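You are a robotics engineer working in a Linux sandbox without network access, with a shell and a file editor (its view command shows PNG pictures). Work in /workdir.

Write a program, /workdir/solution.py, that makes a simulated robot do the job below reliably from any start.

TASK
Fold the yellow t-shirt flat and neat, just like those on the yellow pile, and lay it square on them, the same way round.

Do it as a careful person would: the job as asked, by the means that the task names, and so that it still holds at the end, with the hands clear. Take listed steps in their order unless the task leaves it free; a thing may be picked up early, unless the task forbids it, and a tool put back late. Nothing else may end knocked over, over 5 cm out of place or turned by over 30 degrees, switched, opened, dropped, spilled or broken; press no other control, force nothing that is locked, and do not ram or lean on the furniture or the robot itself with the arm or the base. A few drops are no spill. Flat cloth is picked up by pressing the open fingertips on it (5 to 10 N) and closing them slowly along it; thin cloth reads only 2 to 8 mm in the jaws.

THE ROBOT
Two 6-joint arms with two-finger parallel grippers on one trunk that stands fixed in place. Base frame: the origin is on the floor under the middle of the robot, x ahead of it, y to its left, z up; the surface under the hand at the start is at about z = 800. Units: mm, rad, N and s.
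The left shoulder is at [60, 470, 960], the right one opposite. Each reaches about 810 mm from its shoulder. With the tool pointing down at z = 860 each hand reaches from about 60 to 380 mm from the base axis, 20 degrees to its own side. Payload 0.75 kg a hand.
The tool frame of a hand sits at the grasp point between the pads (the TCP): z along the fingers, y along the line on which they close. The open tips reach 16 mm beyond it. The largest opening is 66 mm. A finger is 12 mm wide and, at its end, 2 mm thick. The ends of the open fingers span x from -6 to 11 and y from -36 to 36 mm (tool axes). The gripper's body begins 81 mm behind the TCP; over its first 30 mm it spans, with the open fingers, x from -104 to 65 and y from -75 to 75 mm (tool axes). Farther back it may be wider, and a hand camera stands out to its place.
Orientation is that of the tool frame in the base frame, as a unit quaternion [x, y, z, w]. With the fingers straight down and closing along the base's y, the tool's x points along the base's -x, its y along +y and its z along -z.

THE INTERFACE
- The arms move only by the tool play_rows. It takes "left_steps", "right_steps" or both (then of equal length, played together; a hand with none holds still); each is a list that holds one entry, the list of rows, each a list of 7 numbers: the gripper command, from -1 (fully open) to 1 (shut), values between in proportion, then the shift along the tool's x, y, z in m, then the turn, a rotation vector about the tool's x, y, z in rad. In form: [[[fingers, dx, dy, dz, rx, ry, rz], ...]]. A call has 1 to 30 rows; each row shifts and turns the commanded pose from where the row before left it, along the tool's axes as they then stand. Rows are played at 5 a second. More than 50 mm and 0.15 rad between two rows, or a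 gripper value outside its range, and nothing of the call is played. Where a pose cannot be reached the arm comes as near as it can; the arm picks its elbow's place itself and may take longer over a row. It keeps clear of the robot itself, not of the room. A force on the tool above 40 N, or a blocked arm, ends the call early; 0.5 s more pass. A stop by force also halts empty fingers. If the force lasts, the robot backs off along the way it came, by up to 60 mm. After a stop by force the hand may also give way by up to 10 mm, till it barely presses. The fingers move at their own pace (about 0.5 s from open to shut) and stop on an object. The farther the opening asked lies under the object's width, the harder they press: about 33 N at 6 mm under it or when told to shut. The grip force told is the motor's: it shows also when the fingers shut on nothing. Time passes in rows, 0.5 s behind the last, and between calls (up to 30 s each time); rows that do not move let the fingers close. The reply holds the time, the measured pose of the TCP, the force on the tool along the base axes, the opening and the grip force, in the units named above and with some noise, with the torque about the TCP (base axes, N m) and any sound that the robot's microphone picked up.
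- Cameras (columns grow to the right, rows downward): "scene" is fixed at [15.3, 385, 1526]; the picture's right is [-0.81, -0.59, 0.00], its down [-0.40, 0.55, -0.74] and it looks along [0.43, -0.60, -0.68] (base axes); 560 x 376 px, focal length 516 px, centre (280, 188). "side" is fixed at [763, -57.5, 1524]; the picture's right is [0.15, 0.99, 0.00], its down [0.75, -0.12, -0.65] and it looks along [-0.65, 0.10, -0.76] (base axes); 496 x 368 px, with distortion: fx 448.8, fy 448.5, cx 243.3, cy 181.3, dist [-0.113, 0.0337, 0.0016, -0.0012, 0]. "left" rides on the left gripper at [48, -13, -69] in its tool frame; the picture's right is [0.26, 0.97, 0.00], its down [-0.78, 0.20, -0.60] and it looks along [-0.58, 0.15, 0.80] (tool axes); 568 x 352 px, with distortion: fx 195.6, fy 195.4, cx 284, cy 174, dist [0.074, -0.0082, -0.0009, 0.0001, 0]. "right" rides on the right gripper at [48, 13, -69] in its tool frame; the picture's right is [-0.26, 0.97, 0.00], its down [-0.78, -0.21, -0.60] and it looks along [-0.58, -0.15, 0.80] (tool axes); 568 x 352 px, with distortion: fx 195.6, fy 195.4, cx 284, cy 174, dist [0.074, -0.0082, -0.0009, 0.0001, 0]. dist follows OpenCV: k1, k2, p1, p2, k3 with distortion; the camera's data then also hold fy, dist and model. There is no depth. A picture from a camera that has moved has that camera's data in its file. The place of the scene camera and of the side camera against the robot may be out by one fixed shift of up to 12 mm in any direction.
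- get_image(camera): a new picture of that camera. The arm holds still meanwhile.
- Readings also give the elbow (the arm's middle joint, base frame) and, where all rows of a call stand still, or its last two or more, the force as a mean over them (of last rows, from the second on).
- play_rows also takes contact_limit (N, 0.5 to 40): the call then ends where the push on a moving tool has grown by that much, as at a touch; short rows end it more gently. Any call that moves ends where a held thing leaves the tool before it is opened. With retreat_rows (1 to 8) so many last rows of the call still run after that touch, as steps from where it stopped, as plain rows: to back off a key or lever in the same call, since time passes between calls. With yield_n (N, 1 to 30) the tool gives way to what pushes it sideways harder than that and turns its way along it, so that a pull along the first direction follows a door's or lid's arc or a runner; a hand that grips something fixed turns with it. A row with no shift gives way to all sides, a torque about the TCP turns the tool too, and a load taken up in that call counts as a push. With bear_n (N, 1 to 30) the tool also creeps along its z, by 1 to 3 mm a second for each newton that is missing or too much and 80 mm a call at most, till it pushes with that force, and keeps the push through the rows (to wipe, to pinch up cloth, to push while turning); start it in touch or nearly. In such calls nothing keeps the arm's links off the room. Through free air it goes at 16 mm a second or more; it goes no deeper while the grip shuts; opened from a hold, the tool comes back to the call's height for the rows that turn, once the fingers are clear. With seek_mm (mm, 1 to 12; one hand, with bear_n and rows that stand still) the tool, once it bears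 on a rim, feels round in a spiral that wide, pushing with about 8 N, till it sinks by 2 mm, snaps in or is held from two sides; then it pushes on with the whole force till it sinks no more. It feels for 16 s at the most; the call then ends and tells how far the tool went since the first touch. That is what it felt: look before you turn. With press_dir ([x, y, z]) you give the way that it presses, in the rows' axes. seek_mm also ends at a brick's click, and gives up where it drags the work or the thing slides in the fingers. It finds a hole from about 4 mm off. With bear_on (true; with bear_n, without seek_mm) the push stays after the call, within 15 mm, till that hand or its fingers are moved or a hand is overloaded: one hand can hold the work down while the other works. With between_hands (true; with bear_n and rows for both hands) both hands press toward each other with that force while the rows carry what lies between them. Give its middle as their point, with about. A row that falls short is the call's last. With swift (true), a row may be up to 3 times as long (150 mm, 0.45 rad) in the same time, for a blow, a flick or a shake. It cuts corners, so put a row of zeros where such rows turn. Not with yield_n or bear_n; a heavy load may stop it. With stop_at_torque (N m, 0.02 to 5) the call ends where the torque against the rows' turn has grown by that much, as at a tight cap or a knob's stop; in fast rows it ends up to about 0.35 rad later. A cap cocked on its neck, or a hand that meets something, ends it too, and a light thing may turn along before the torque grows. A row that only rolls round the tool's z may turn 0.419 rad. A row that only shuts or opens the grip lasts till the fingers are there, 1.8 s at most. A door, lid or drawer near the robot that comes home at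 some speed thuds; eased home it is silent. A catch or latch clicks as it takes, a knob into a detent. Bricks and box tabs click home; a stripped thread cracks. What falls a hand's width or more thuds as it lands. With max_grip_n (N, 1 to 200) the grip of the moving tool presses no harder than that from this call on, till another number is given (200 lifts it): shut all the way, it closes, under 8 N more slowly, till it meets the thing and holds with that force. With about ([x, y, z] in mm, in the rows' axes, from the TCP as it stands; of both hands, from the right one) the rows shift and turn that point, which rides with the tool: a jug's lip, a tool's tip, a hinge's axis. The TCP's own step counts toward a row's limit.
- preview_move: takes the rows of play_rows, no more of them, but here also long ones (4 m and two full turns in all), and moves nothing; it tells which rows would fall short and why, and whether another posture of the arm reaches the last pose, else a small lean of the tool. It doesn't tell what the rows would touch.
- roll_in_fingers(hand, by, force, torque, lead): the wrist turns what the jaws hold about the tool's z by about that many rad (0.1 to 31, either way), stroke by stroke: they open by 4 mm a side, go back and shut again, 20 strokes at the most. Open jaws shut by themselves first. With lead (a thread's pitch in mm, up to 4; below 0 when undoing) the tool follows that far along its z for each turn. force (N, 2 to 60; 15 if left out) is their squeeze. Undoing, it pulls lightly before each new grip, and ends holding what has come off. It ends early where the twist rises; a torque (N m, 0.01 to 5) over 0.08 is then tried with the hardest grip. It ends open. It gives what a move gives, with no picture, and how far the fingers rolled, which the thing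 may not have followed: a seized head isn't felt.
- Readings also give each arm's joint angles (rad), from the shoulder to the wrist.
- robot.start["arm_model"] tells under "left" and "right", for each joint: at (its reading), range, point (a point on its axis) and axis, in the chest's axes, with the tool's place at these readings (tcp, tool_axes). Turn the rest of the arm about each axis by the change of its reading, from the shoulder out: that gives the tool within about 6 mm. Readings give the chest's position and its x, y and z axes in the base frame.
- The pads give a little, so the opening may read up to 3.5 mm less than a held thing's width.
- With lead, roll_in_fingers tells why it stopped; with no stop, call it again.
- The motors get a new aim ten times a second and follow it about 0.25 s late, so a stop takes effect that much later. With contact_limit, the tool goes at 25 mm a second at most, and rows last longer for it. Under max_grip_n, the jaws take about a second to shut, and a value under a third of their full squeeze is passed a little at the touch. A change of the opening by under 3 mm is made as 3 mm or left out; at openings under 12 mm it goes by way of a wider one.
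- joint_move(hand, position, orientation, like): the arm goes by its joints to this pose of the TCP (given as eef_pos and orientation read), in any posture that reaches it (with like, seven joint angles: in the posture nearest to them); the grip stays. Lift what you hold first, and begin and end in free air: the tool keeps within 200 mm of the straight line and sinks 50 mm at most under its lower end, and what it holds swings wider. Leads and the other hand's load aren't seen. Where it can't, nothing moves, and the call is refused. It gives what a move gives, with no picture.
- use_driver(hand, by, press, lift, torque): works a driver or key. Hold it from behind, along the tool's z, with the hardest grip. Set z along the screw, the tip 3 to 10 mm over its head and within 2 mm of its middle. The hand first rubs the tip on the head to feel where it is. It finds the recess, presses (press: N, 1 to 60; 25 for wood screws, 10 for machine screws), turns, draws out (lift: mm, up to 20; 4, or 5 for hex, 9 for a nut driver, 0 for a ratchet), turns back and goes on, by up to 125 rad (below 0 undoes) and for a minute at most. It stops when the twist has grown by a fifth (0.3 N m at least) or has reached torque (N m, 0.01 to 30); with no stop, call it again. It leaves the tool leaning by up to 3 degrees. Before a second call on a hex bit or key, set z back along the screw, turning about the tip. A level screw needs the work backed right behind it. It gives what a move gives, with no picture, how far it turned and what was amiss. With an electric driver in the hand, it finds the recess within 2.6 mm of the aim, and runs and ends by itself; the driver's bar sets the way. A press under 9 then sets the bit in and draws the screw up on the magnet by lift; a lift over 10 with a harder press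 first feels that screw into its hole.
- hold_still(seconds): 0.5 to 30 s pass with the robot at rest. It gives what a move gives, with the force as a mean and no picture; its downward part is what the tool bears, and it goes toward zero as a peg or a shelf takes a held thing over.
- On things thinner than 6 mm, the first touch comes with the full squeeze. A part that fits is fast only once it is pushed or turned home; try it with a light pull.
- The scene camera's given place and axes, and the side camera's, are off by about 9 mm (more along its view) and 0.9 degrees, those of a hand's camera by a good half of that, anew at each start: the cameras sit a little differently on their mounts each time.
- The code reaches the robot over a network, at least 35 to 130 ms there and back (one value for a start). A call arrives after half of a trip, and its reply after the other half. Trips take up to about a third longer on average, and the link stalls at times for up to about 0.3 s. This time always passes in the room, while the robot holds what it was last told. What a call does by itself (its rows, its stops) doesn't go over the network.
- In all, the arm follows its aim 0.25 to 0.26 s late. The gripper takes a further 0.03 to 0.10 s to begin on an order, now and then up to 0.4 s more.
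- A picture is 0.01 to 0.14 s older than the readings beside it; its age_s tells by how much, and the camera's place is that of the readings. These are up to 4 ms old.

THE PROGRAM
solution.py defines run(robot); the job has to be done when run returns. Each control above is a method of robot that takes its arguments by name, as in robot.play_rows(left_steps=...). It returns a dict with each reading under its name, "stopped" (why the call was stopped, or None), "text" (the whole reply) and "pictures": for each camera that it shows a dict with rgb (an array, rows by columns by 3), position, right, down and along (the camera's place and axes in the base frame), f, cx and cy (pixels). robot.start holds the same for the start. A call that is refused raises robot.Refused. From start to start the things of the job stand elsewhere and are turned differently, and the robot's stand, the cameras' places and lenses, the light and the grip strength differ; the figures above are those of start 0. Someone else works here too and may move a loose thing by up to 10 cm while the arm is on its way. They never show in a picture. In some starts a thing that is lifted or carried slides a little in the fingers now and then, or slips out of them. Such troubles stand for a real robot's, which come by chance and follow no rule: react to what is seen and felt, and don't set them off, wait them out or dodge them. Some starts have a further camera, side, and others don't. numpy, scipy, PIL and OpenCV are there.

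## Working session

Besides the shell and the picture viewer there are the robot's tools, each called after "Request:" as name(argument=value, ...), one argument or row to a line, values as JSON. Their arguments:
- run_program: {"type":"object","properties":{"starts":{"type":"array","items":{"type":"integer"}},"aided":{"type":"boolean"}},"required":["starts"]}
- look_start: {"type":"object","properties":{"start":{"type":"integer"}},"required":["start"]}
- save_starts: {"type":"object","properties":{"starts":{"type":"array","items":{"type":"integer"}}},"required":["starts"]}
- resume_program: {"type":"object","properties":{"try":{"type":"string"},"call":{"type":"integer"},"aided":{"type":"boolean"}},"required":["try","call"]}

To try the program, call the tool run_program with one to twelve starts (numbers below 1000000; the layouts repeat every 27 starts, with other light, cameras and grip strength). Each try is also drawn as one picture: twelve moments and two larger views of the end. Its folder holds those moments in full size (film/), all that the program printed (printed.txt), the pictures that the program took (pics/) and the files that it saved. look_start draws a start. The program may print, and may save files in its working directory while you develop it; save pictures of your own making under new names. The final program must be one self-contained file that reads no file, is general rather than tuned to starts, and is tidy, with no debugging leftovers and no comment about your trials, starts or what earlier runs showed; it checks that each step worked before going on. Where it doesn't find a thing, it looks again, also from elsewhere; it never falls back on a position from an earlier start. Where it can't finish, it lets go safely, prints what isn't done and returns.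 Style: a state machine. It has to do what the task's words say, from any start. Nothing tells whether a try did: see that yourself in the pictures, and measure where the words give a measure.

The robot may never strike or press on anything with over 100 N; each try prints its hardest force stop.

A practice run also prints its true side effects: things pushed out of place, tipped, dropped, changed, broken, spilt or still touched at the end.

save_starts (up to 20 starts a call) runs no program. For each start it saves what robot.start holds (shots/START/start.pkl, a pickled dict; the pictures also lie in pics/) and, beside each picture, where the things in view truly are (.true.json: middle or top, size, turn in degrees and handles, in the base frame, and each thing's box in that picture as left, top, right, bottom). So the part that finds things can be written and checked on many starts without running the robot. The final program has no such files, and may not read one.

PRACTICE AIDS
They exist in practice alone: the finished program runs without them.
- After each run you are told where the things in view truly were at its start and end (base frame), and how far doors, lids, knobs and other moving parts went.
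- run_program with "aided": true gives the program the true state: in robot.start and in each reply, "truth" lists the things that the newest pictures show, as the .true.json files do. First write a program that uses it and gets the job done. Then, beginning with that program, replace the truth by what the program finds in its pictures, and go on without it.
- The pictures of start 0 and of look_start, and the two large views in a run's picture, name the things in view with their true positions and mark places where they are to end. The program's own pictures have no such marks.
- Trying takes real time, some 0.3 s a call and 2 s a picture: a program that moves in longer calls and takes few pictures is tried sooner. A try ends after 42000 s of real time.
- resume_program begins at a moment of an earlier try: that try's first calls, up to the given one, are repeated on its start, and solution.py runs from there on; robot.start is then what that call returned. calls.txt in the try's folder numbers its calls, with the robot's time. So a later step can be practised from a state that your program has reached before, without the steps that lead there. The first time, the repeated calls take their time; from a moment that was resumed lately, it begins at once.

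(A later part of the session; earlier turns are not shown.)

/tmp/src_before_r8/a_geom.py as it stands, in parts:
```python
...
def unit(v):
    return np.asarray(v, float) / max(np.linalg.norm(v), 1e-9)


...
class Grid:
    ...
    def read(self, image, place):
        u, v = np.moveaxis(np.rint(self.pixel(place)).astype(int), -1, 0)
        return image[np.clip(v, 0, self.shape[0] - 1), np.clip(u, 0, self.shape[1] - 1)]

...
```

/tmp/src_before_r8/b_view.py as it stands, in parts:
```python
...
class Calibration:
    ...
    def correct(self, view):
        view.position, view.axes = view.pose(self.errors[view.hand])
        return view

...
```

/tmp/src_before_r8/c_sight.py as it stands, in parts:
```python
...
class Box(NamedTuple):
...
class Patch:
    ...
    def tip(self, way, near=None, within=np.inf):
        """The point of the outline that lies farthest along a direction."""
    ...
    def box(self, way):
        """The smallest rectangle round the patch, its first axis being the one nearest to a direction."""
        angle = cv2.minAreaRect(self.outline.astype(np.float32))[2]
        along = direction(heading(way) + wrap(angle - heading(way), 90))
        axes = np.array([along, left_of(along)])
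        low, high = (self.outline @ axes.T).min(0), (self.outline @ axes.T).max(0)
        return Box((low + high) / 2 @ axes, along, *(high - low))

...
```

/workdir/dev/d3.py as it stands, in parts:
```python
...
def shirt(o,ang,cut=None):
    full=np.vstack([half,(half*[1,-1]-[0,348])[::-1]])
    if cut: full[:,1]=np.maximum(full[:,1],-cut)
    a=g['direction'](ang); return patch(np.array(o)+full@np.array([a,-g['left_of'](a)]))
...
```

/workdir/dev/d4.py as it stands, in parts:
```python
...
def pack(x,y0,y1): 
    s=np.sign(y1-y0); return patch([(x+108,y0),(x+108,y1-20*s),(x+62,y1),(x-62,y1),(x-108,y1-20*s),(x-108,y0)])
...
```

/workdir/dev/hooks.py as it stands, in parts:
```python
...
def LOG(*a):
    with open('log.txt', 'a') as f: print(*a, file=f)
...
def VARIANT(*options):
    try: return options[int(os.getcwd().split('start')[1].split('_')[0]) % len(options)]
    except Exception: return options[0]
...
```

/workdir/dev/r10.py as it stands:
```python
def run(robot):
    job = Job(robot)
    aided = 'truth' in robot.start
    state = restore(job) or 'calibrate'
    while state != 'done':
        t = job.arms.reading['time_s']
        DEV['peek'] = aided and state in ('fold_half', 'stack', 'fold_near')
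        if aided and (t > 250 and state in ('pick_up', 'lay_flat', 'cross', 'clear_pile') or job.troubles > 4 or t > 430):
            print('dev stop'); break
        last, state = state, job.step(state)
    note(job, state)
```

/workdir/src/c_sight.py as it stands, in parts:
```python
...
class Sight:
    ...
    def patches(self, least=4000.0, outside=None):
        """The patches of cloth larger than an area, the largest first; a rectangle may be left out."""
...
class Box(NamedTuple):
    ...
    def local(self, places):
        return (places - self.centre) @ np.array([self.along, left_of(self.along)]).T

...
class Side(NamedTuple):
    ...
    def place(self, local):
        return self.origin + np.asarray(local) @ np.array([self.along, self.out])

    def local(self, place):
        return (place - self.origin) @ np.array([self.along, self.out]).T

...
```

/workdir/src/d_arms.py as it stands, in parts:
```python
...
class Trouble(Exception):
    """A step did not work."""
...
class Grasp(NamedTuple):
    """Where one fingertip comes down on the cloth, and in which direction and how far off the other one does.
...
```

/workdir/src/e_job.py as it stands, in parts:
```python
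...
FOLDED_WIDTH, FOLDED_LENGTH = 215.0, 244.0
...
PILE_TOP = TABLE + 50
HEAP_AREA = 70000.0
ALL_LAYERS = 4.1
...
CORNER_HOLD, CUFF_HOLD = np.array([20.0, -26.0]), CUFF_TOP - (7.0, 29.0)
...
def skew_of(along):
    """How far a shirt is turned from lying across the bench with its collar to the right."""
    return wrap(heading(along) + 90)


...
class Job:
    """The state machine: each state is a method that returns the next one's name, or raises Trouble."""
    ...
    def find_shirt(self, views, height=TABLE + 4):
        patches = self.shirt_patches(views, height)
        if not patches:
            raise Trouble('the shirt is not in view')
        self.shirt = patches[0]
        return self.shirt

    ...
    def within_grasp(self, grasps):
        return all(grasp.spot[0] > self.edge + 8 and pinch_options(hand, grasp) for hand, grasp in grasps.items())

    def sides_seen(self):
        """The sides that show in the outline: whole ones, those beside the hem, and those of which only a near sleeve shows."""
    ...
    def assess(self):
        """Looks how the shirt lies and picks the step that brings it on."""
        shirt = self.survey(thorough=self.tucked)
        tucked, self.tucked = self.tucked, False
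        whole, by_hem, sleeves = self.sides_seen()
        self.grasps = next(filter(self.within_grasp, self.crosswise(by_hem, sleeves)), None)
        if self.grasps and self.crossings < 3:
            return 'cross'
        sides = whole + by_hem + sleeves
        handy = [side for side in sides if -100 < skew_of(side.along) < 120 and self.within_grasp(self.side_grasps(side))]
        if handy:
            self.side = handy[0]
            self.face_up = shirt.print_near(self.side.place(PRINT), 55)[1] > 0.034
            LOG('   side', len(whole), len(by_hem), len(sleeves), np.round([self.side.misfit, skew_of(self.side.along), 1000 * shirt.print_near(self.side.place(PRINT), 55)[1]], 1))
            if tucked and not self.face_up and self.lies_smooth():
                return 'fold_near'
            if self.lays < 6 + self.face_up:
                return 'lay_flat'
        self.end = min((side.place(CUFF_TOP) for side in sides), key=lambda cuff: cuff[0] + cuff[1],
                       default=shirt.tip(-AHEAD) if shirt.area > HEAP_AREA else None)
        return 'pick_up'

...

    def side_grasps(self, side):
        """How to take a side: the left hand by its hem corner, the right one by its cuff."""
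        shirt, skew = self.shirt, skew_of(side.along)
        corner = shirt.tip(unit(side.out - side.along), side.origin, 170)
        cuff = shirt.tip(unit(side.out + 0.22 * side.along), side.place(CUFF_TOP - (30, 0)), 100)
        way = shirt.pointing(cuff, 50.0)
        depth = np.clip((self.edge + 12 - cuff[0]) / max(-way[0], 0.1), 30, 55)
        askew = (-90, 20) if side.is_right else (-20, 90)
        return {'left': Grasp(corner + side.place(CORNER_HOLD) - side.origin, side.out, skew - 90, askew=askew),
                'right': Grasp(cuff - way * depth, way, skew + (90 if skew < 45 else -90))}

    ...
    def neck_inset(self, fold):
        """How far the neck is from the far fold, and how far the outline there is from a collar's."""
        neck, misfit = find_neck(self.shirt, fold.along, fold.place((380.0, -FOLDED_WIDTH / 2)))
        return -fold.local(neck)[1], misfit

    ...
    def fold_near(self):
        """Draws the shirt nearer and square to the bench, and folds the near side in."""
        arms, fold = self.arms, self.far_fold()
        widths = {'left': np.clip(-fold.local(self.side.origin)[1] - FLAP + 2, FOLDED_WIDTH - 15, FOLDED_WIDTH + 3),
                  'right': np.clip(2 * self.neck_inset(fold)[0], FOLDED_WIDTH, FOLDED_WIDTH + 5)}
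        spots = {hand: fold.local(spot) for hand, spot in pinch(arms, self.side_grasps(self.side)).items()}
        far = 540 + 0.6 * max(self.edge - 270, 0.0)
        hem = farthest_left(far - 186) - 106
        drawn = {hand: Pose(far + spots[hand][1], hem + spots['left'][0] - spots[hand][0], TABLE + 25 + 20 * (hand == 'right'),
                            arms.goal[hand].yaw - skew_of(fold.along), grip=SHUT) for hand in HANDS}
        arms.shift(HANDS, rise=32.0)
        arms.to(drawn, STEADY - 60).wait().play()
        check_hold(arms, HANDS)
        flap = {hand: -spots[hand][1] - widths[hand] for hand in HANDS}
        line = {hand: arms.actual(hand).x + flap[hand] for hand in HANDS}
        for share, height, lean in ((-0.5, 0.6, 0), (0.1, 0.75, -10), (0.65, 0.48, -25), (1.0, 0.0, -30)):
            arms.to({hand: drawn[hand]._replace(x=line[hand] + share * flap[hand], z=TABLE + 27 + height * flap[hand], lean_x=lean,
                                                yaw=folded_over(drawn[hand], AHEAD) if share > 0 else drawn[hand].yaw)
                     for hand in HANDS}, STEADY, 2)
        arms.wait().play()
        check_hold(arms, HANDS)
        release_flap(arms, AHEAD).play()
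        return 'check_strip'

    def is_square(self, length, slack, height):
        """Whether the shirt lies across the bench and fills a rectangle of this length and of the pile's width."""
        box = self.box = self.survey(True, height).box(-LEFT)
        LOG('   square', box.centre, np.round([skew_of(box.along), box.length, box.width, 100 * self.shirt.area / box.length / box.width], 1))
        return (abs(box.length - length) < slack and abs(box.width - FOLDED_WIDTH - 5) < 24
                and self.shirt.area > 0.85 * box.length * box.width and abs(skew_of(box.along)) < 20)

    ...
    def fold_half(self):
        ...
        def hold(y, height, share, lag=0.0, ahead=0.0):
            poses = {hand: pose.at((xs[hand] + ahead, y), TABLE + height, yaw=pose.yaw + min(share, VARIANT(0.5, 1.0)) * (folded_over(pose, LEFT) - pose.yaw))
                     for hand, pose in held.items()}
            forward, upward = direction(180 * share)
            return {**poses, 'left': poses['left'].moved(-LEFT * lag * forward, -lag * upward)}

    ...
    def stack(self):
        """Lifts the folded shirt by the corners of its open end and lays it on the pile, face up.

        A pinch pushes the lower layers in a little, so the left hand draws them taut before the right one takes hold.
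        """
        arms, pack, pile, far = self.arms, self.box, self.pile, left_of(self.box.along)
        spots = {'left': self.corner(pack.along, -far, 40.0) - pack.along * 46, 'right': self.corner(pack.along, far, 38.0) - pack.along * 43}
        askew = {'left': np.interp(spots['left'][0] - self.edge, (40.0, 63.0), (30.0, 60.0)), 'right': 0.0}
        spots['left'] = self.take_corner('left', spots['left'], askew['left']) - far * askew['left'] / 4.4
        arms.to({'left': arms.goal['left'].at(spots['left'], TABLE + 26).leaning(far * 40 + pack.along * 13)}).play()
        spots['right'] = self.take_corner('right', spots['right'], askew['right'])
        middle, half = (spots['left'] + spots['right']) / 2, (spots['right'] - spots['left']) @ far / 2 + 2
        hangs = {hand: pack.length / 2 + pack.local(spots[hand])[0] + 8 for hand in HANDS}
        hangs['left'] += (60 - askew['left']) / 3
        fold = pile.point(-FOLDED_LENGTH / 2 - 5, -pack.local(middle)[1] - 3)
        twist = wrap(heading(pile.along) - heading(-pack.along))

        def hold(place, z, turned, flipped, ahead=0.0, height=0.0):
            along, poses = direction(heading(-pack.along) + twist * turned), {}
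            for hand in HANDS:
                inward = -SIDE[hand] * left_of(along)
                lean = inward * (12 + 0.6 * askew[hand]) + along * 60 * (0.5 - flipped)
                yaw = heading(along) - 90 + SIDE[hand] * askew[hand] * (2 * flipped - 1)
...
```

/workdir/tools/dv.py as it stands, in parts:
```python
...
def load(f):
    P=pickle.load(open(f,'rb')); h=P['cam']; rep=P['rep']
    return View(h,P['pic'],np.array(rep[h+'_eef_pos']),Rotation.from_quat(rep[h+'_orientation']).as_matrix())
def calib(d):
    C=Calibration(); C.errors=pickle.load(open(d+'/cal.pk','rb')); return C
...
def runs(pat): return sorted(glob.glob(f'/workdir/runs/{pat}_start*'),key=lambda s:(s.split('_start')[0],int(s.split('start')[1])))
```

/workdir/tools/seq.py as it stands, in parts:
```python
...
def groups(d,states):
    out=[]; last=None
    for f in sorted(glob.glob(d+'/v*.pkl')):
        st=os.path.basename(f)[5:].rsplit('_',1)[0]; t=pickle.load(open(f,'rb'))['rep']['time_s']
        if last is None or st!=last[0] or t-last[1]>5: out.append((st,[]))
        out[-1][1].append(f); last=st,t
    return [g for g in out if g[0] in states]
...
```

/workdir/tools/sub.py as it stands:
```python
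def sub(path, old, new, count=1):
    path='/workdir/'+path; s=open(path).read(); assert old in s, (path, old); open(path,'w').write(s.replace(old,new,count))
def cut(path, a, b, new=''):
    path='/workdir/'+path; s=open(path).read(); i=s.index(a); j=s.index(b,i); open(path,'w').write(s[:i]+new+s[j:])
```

View /workdir/view/a.png

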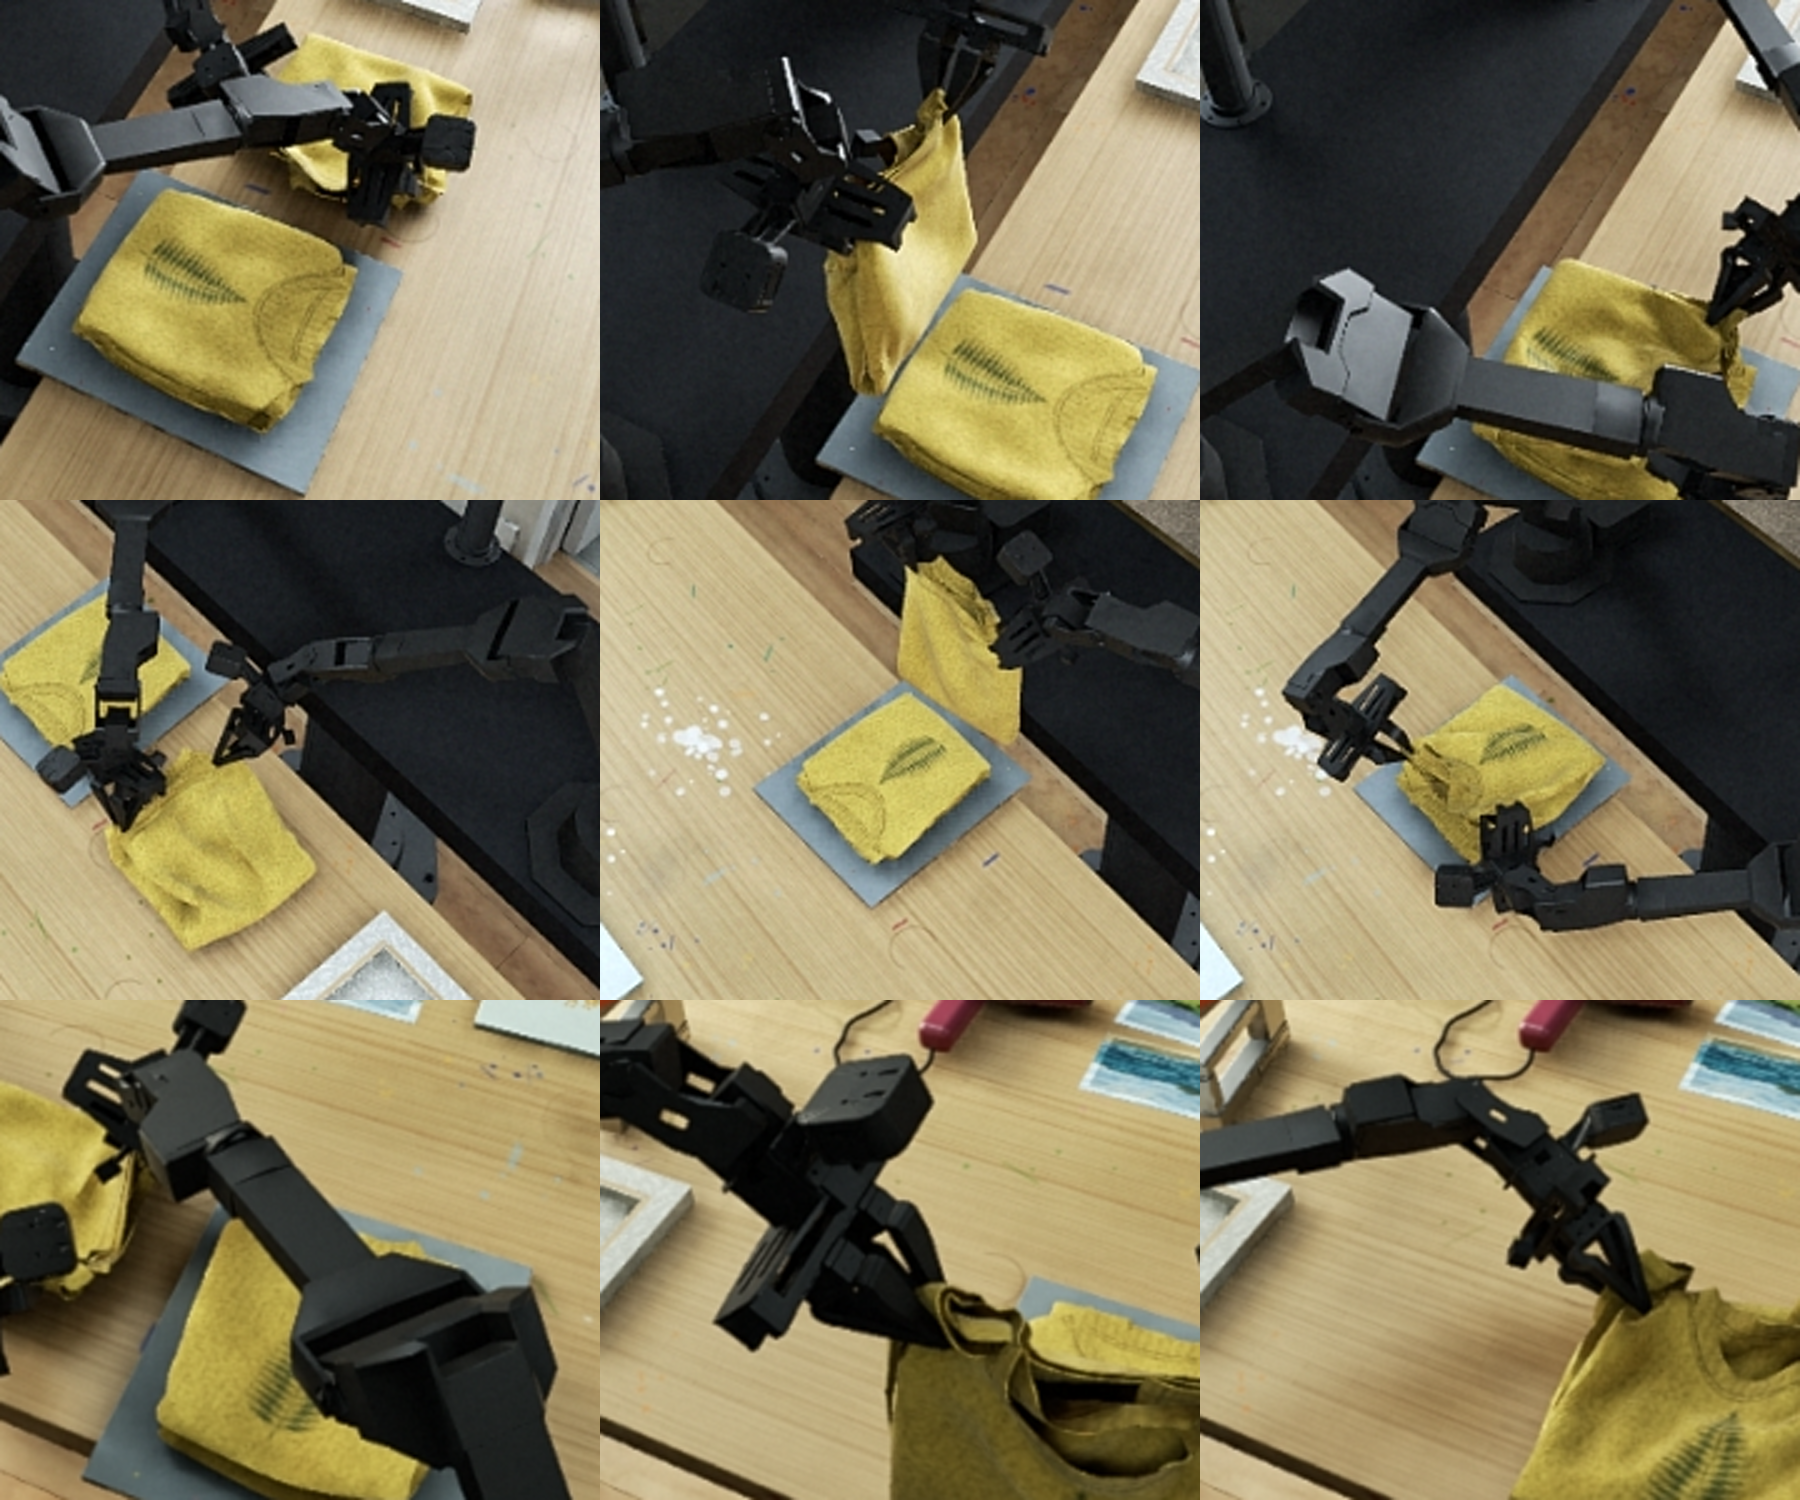

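```bash
cd /workdir; grep -h "^   inspect" runs/03[678]*/log.txt | cut -c1-330; cp src/e_job.py /tmp/e_job_038.py; cat > /tmp/x.py <<'E'
exec(open('/workdir/tools/sub.py').read())
P='src/e_job.py'
sub(P,"min(share, VARIANT(0.5, 1.0))","min(share, 0.5)")
sub(P,"HEAP_AREA = 70000.0","HEAP_AREA, FLAT_AREA = 70000.0, 190000.0")
sub(P,"""        if not patches:
            raise Trouble('the shirt is not in view')
        self.shirt = patches[0]""","""        if not patches or patches[0].area > 1.2 * FLAT_AREA:
            raise Trouble('the shirt cannot be made out')
        self.shirt = patches[0]""")
sub(P,"""            if self.lays < 6 + self.face_up:
                return 'lay_flat'""","""            rolled_under = self.lays > 0 and self.side.local(self.hem_corner(self.side))[0] > 45
            LOG('   corner', self.side.local(self.hem_corner(self.side)), 'area', shirt.area)
            if self.lays < 4 + self.face_up and not rolled_under:
                return 'lay_flat'""")
sub(P,"""    def side_grasps(self, side):""","""    def hem_corner(self, side):
        return self.shirt.tip(unit(side.out - 0.6 * side.along), side.origin, 170)

    def side_grasps(self, side):""")
sub(P,"""        corner = shirt.tip(unit(side.out - side.along), side.origin, 170)
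""","")
sub(P,"Grasp(corner + side.place(CORNER_HOLD)","Grasp(self.hem_corner(side) + side.place(CORNER_HOLD)")
sub(P,"abs(box.width - FOLDED_WIDTH - 5) < 24","abs(box.width - FOLDED_WIDTH - 5) < 22")
sub(P,"- far * askew['left'] / 4.4","- far * (askew['left'] / 4.4 + VARIANT(0, 12))")
sub(P,"@ far / 2 + 2\n","@ far / 2 + VARIANT(8, 2)\n")
sub(P,"-FOLDED_LENGTH / 2 - 5, -pack.local(middle)[1] - 3)","-FOLDED_LENGTH / 2 - 5, -pack.local(middle)[1] - 12)")
E
python3 /tmp/x.py; cat tools/l1.py; cat tools/dv.py
```

```text
   inspect 19 [-33.9   0.3] 0.084 Box(centre=array([ 393.8, -184.4]), along=array([ 1., -0.]), length=np.float64(230.7096062124519), width=np.float64(210.66390830850315)) Box(centre=array([ 400.4, -177.2]), along=array([ 1. , -0.1]), length=np.float64(246.20338018193848), width=np.float64(229.67089609063777))
   inspect 24 [-54.9 -20. ] 0.07 Box(centre=array([ 393.8, -182.1]), along=array([1. , 0.1]), length=np.float64(232.52541152728872), width=np.float64(211.74493721117838)) Box(centre=array([ 393.3, -174.3]), along=array([1. , 0.1]), length=np.float64(243.18532272932285), width=np.float64(241.76318611953894))
   inspect 26 [-53.7  -1.3] 0.066 Box(centre=array([ 393.5, -190.1]), along=array([1. , 0.1]), length=np.float64(231.8852709097535), width=np.float64(210.8652633769605)) Box(centre=array([ 386.4, -177.8]), along=array([1. , 0.1]), length=np.float64(242.65153303516587), width=np.float64(238.03554012636906))
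   inspect 16 [-54.  -9.] 0.071 Box(centre=array([ 408. , -197.6]), along=array([ 1., -0.]), length=np.float64(232.0), width=np.float64(206.0)) Box(centre=array([ 401. , -193.6]), along=array([ 1., -0.]), length=np.float64(238.0), width=np.float64(230.0))
   inspect 18 [-58. -25.] 0.072 Box(centre=array([ 400., -178.]), along=array([1., 0.]), length=np.float64(232.0), width=np.float64(210.0)) Box(centre=array([ 393., -177.]), along=array([1., 0.]), length=np.float64(242.0), width=np.float64(244.0))
   inspect 32 [-55.9   6.4] 0.073 Box(centre=array([ 426.3, -206. ]), along=array([1. , 0.1]), length=np.float64(231.56274347103505), width=np.float64(208.950830185569)) Box(centre=array([ 418.1, -190.4]), along=array([1. , 0.1]), length=np.float64(243.00310923435597), width=np.float64(239.3351371913413))
   inspect 24 [-41.   -8.5] 0.091 Box(centre=array([ 392.6, -194.4]), along=array([1., 0.]), length=np.float64(230.91154086818062), width=np.float64(209.4383653896456)) Box(centre=array([ 391.2, -181.5]), along=array([1. , 0.1]), length=np.float64(242.9639735871809), width=np.float64(231.07063241838773))
   inspect 34 [-61.  -9.] 0.039 Box(centre=array([ 405. , -184.9]), along=array([ 1., -0.]), length=np.float64(234.0), width=np.float64(206.0)) Box(centre=array([ 402.6, -169.9]), along=array([ 1. , -0.1]), length=np.float64(247.27244286324577), width=np.float64(239.09253452812723))
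   inspect 19 [-50.3  -6.6] 0.078 Box(centre=array([ 391.6, -187.9]), along=array([1. , 0.1]), length=np.float64(231.25051982357422), width=np.float64(211.1569540530263)) Box(centre=array([ 390.2, -177.7]), along=array([1. , 0.1]), length=np.float64(242.71234233927544), width=np.float64(229.48867189882014))
   inspect 20 [-34. -20.] 0.069 Box(centre=array([ 394. , -168.7]), along=array([ 1., -0.]), length=np.float64(228.0), width=np.float64(208.0)) Box(centre=array([ 396.2, -161.7]), along=array([1. , 0.1]), length=np.float64(240.21343443463854), width=np.float64(233.3107496834824))
   inspect 28 [-68.9  -6.1] 0.085 Box(centre=array([ 392.4, -183.6]), along=array([1. , 0.1]), length=np.float64(230.15577664756893), width=np.float64(209.2688069746465)) Box(centre=array([ 387.6, -172.5]), along=array([1. , 0.1]), length=np.float64(243.89486667793193), width=np.float64(241.90075754699518))
"""l1.py RUNS k: the survey before and after the k-th lay"""
exec(open('/workdir/tools/seq.py').read().split("if __name__=='__main__':\n    res")[0])
k=int(sys.argv[2]); ims=[];lab=[]
for R in sys.argv[1].split(','):
  for d in runs(R):
    if len(sys.argv)>3 and d.split('start')[-1] not in sys.argv[3].split(','): continue
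    lays=[float(l.split()[-1]) for l in open(d+'/log.txt') if l.startswith('== lay_flat')]
    if len(lays)<k: continue
    C=calib(d); g=groups(d,['assess']); T=[pickle.load(open(x[1][0],'rb'))['rep']['time_s'] for x in g]
    i=[j for j,t in enumerate(T) if t>lays[k-1]]
    if not i: continue
    for j in (i[0]-1,i[0]):
        V=[C.correct(load(f)) for f in g[j][1]]; e=Sight(V,Grid(230,850,-380,330,4.)).patches()[0].centre
        G=Grid(e[0]-260,e[0]+200,-330,290,1.95); im=photo(V,G); ticks(im,G); marks(im,G,g[j][1][-1]); ims.append(im); lab.append(d.split('/')[-1].replace('start',''))
sheet(ims,6,'/workdir/view/a.png',lab)
import pickle,glob,sys,time,os,json
for _f in sorted(glob.glob('/workdir/src/[a-y]_*.py')): exec(open(_f).read())
cv2.setNumThreads(1)
np.set_printoptions(precision=1,suppress=True,linewidth=200)
def load(f):
    P=pickle.load(open(f,'rb')); h=P['cam']; rep=P['rep']
    return View(h,P['pic'],np.array(rep[h+'_eef_pos']),Rotation.from_quat(rep[h+'_orientation']).as_matrix())
def calib(d):
    C=Calibration(); C.errors=pickle.load(open(d+'/cal.pk','rb')); return C
def photo(views,G,height=804):
    out=np.zeros((*G.shape,3),np.float32); best=np.zeros(G.shape)
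    for v in views:
        w=Sight.classify(v,G,height)[2]; f,s=v.flatten(v.rgb,G,height); w=np.where(s,w+1e-15,0)
        out[w>best]=f[w>best]; best=np.maximum(w,best)
    return np.ascontiguousarray(out.clip(0,255).astype(np.uint8))
def px(G,p): return tuple(int(round(a)) for a in G.pixel(p))
def draw(im,G,poly,col=(255,0,0),closed=True): cv2.polylines(im,[np.rint(G.pixel(np.array(poly))).astype(np.int32)],closed,col,1)
def dot(im,G,p,t='',col=(0,0,255)):
    cv2.circle(im,px(G,p),2,col,-1); cv2.putText(im,t,px(G,p),0,0.4,col,1)
def ticks(im,G):
    lo=G.place(np.array(G.shape[::-1])); hi=G.origin
    for x in range(int(np.ceil(lo[0]/100))*100,int(hi[0]),100):
        cv2.putText(im,str(x),(0,px(G,[x,0])[1]+4),0,0.33,(255,0,0),1)
        for y in range(int(np.ceil(lo[1]/100))*100,int(hi[1]),100): cv2.circle(im,px(G,[x,y]),1,(255,0,0),-1)
    for y in range(int(np.ceil(lo[1]/100))*100,int(hi[1]),100): cv2.putText(im,str(y),(px(G,[0,y])[0]-12,im.shape[0]-3),0,0.33,(255,0,0),1)
def sheet(ims, cols, out, labels=None):
    H=max(i.shape[0] for i in ims); W=max(i.shape[1] for i in ims)
    rows=-(-len(ims)//cols); S=np.zeros((rows*(H+2),min(cols,len(ims))*(W+2),3),np.uint8)
    for k,i in enumerate(ims):
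        i=np.ascontiguousarray(i if i.ndim==3 else np.dstack([i]*3))
        if labels: cv2.putText(i,str(labels[k]),(30,14),0,0.5,(255,0,255),2)
        S[k//cols*(H+2):k//cols*(H+2)+i.shape[0],k%cols*(W+2):k%cols*(W+2)+i.shape[1]]=i
    cv2.imwrite(out,S[...,::-1])
def runs(pat): return sorted(glob.glob(f'/workdir/runs/{pat}_start*'),key=lambda s:(s.split('_start')[0],int(s.split('start')[1])))
```

```bash
cd /workdir; export OMP_NUM_THREADS=1; cat tools/seq.py | head -30; cat > /tmp/x.py <<'E'
exec(open('/workdir/tools/seq.py').read().split("if __name__=='__main__':\n    res")[0])
def LOG(*a): pass
for R in ('036','037','038'):
  for d in runs(R):
    lays=[float(l.split()[-1]) for l in open(d+'/log.txt') if l.startswith('== lay_flat')]
    if not lays: continue
    C=calib(d); g=groups(d,['assess']); out=[]
    S=pickle.load(open(sorted(glob.glob(d+'/s*_lay_flat.pk'))[0],'rb'))['job']
    for _,F in g:
        t=pickle.load(open(F[0],'rb'))['rep']['time_s']
        J=Job.__new__(Job); J.edge=S['edge']; J.board=Box(*S['board'][2])
        try: J.find_shirt([C.correct(load(f)) for f in F])
        except Trouble as e: out.append(str(e)); continue
        w,h,s=J.sides_seen(); sides=[x for x in w+h+s if -100<skew_of(x.along)<120 and J.within_grasp(J.side_grasps(x))]
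        if not sides: out.append('-'); continue
        sd=sides[0]; a=sd.local(J.hem_corner(sd)); b=sd.local(J.shirt.tip(unit(sd.out-sd.along),sd.origin,170))
        out.append(f"{'L' if t>lays[0] else 'k'}{a[0]:.0f},{a[1]:.0f}/{b[0]:.0f},{b[1]:.0f}[{J.shirt.area/1000:.0f}]")
    print(d[-3:],*out,flush=True)
E
python3 /tmp/x.py
```

```text
"""seq.py RUN starts|all states [res] [box]: ortho photos of each group of views made in these states"""
exec(open('/workdir/tools/st.py').read().split("if __name__")[0])
def groups(d,states):
    out=[]; last=None
    for f in sorted(glob.glob(d+'/v*.pkl')):
        st=os.path.basename(f)[5:].rsplit('_',1)[0]; t=pickle.load(open(f,'rb'))['rep']['time_s']
        if last is None or st!=last[0] or t-last[1]>5: out.append((st,[]))
        out[-1][1].append(f); last=st,t
    return [g for g in out if g[0] in states]
if __name__=='__main__':
    res=float(sys.argv[4]) if len(sys.argv)>4 else 2.; box=eval(sys.argv[5]) if len(sys.argv)>5 else (240,760,-380,320); G=Grid(*box,res); ims=[]; lab=[]
    for d in runs(sys.argv[1]):
        if sys.argv[2]!='all' and d.split('start')[1].split('_')[0] not in sys.argv[2].split(','): continue
        C=calib(d)
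        for st,F in groups(d,sys.argv[3].split(',')):
            V=[C.correct(load(f)) for f in F]; im=photo(V,G); ticks(im,G)
            for p in Sight(V,G).patches()[:1]: draw(im,G,p.outline)
            marks(im,G,F[-1]); ims.append(im); lab.append(d.split('/')[-1].replace('start','')+' '+st)
    sheet(ims,int(1800/G.shape[1]),'/workdir/view/a.png',lab)
110 k8,-4/6,-7[131] k58,17/55,14[105] L77,-6/74,-8[132] L23,-12/22,-13[118] L37,-1/32,-6[154] L12,-5/8,-8[132] L24,5/22,3[159] L22,3/18,0[137] L50,3/46,1[114] -
112 k44,38/41,35[129] k67,14/65,12[87] L23,-10/19,-12[156] L8,2/6,0[141]
114 k43,2/39,-0[125] L17,-7/15,-9[151] L12,-4/10,-5[141]
119 k9,-2/6,-5[131] k57,4/54,2[101] L10,-6/8,-7[142] L11,-4/9,-5[137]
122 k12,-3/8,-6[133] k71,20/69,18[96] L16,-4/14,-6[151] L14,-2/12,-3[139] - L13,-13/9,-15[97] L15,-6/11,-8[165]
133 k11,-3/8,-5[129] k47,-0/45,-2[85] L69,-3/66,-5[140] L49,-0/48,-1[119] L17,10/15,8[162] L7,-1/6,-2[145]
161 k33,-3/30,-5[128] L19,-7/15,-10[155] L6,-1/5,-2[142] L14,6/13,5[168] L6,-3/4,-3[147] -
165 k46,25/41,22[129] k48,10/45,8[100] L12,-7/9,-9[147] L13,-7/12,-8[139] -
172 k5,-4/1,-6[132] k64,20/62,18[100] L16,-6/13,-7[154] L9,1/6,-1[136]
177 k13,-4/9,-7[129] k50,3/47,1[98] L61,-13/58,-15[133] L34,-7/22,-15[125] L42,-12/34,-18[151] L22,-8/15,-13[131] L35,-8/31,-11[155] L63,-5/51,-15[128] L77,-2/72,-5[107] L29,7/26,6[143]
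178 k11,-5/8,-7[129] k47,6/45,4[103] L14,1/12,-2[151] L12,-2/10,-3[142] -
179 k9,-3/8,-5[133] k50,10/47,8[103] L11,-1/8,-3[150] L6,-0/3,-2[143]
184 k12,-5/8,-7[133] k49,12/48,11[105] L11,-3/9,-6[146] L12,-1/9,-3[136]
185 k12,-2/9,-4[133] k81,16/76,12[96] L17,2/14,-0[151] L13,3/10,1[140]
```

```bash
cd /workdir; export OMP_NUM_THREADS=1; cat > /tmp/x.py <<'E'
exec(open('/workdir/tools/sub.py').read())
P='src/e_job.py'
sub(P,"70000.0, 190000.0","70000.0, 175000.0")
sub(P,"np.clip(2 * self.neck_inset(fold)[0], FOLDED_WIDTH, FOLDED_WIDTH + 5)","np.clip(2 * self.neck_inset(fold)[0], FOLDED_WIDTH - 5, FOLDED_WIDTH)")
E
python3 /tmp/x.py; sed -i "s/('fold_half', 'stack', 'fold_near')/('stack',)/; s/t > 250 and state/t > 270 and state/" dev/r10.py; tools/build.sh r10; timeout 500 python3 tools/dry.py dev/d3.py 2>&1 | tail -8 | cut -c1-200; tools/build.sh r10
```

```text
built
   board [ 463. -468.   21.]
   board [ 487. -573.   -7.]
['pick_up 13 >trail', 'trail 3 >take_tail', 'take_tail 11 >spread', 'spread 7 >assess', 'assess 2 >cross', 'assess 1 >cross', 'cross 5 >spread', 'spread 7 >assess', 'assess 2 >lay_flat', 'lay_flat 17 
370
   board [ 455. -570.    0.]
   board [ 420. -233.    0.]
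   board [ 480. -574.    8.]
['pick_up 13 >trail', 'trail 3 >take_tail', 'take_tail 11 >spread', 'spread 7 >assess', 'assess 2 >cross', 'assess 1 >cross', 'cross 5 >spread', 'spread 7 >assess', 'assess 2 >lay_flat', 'lay_flat 16 
built
```

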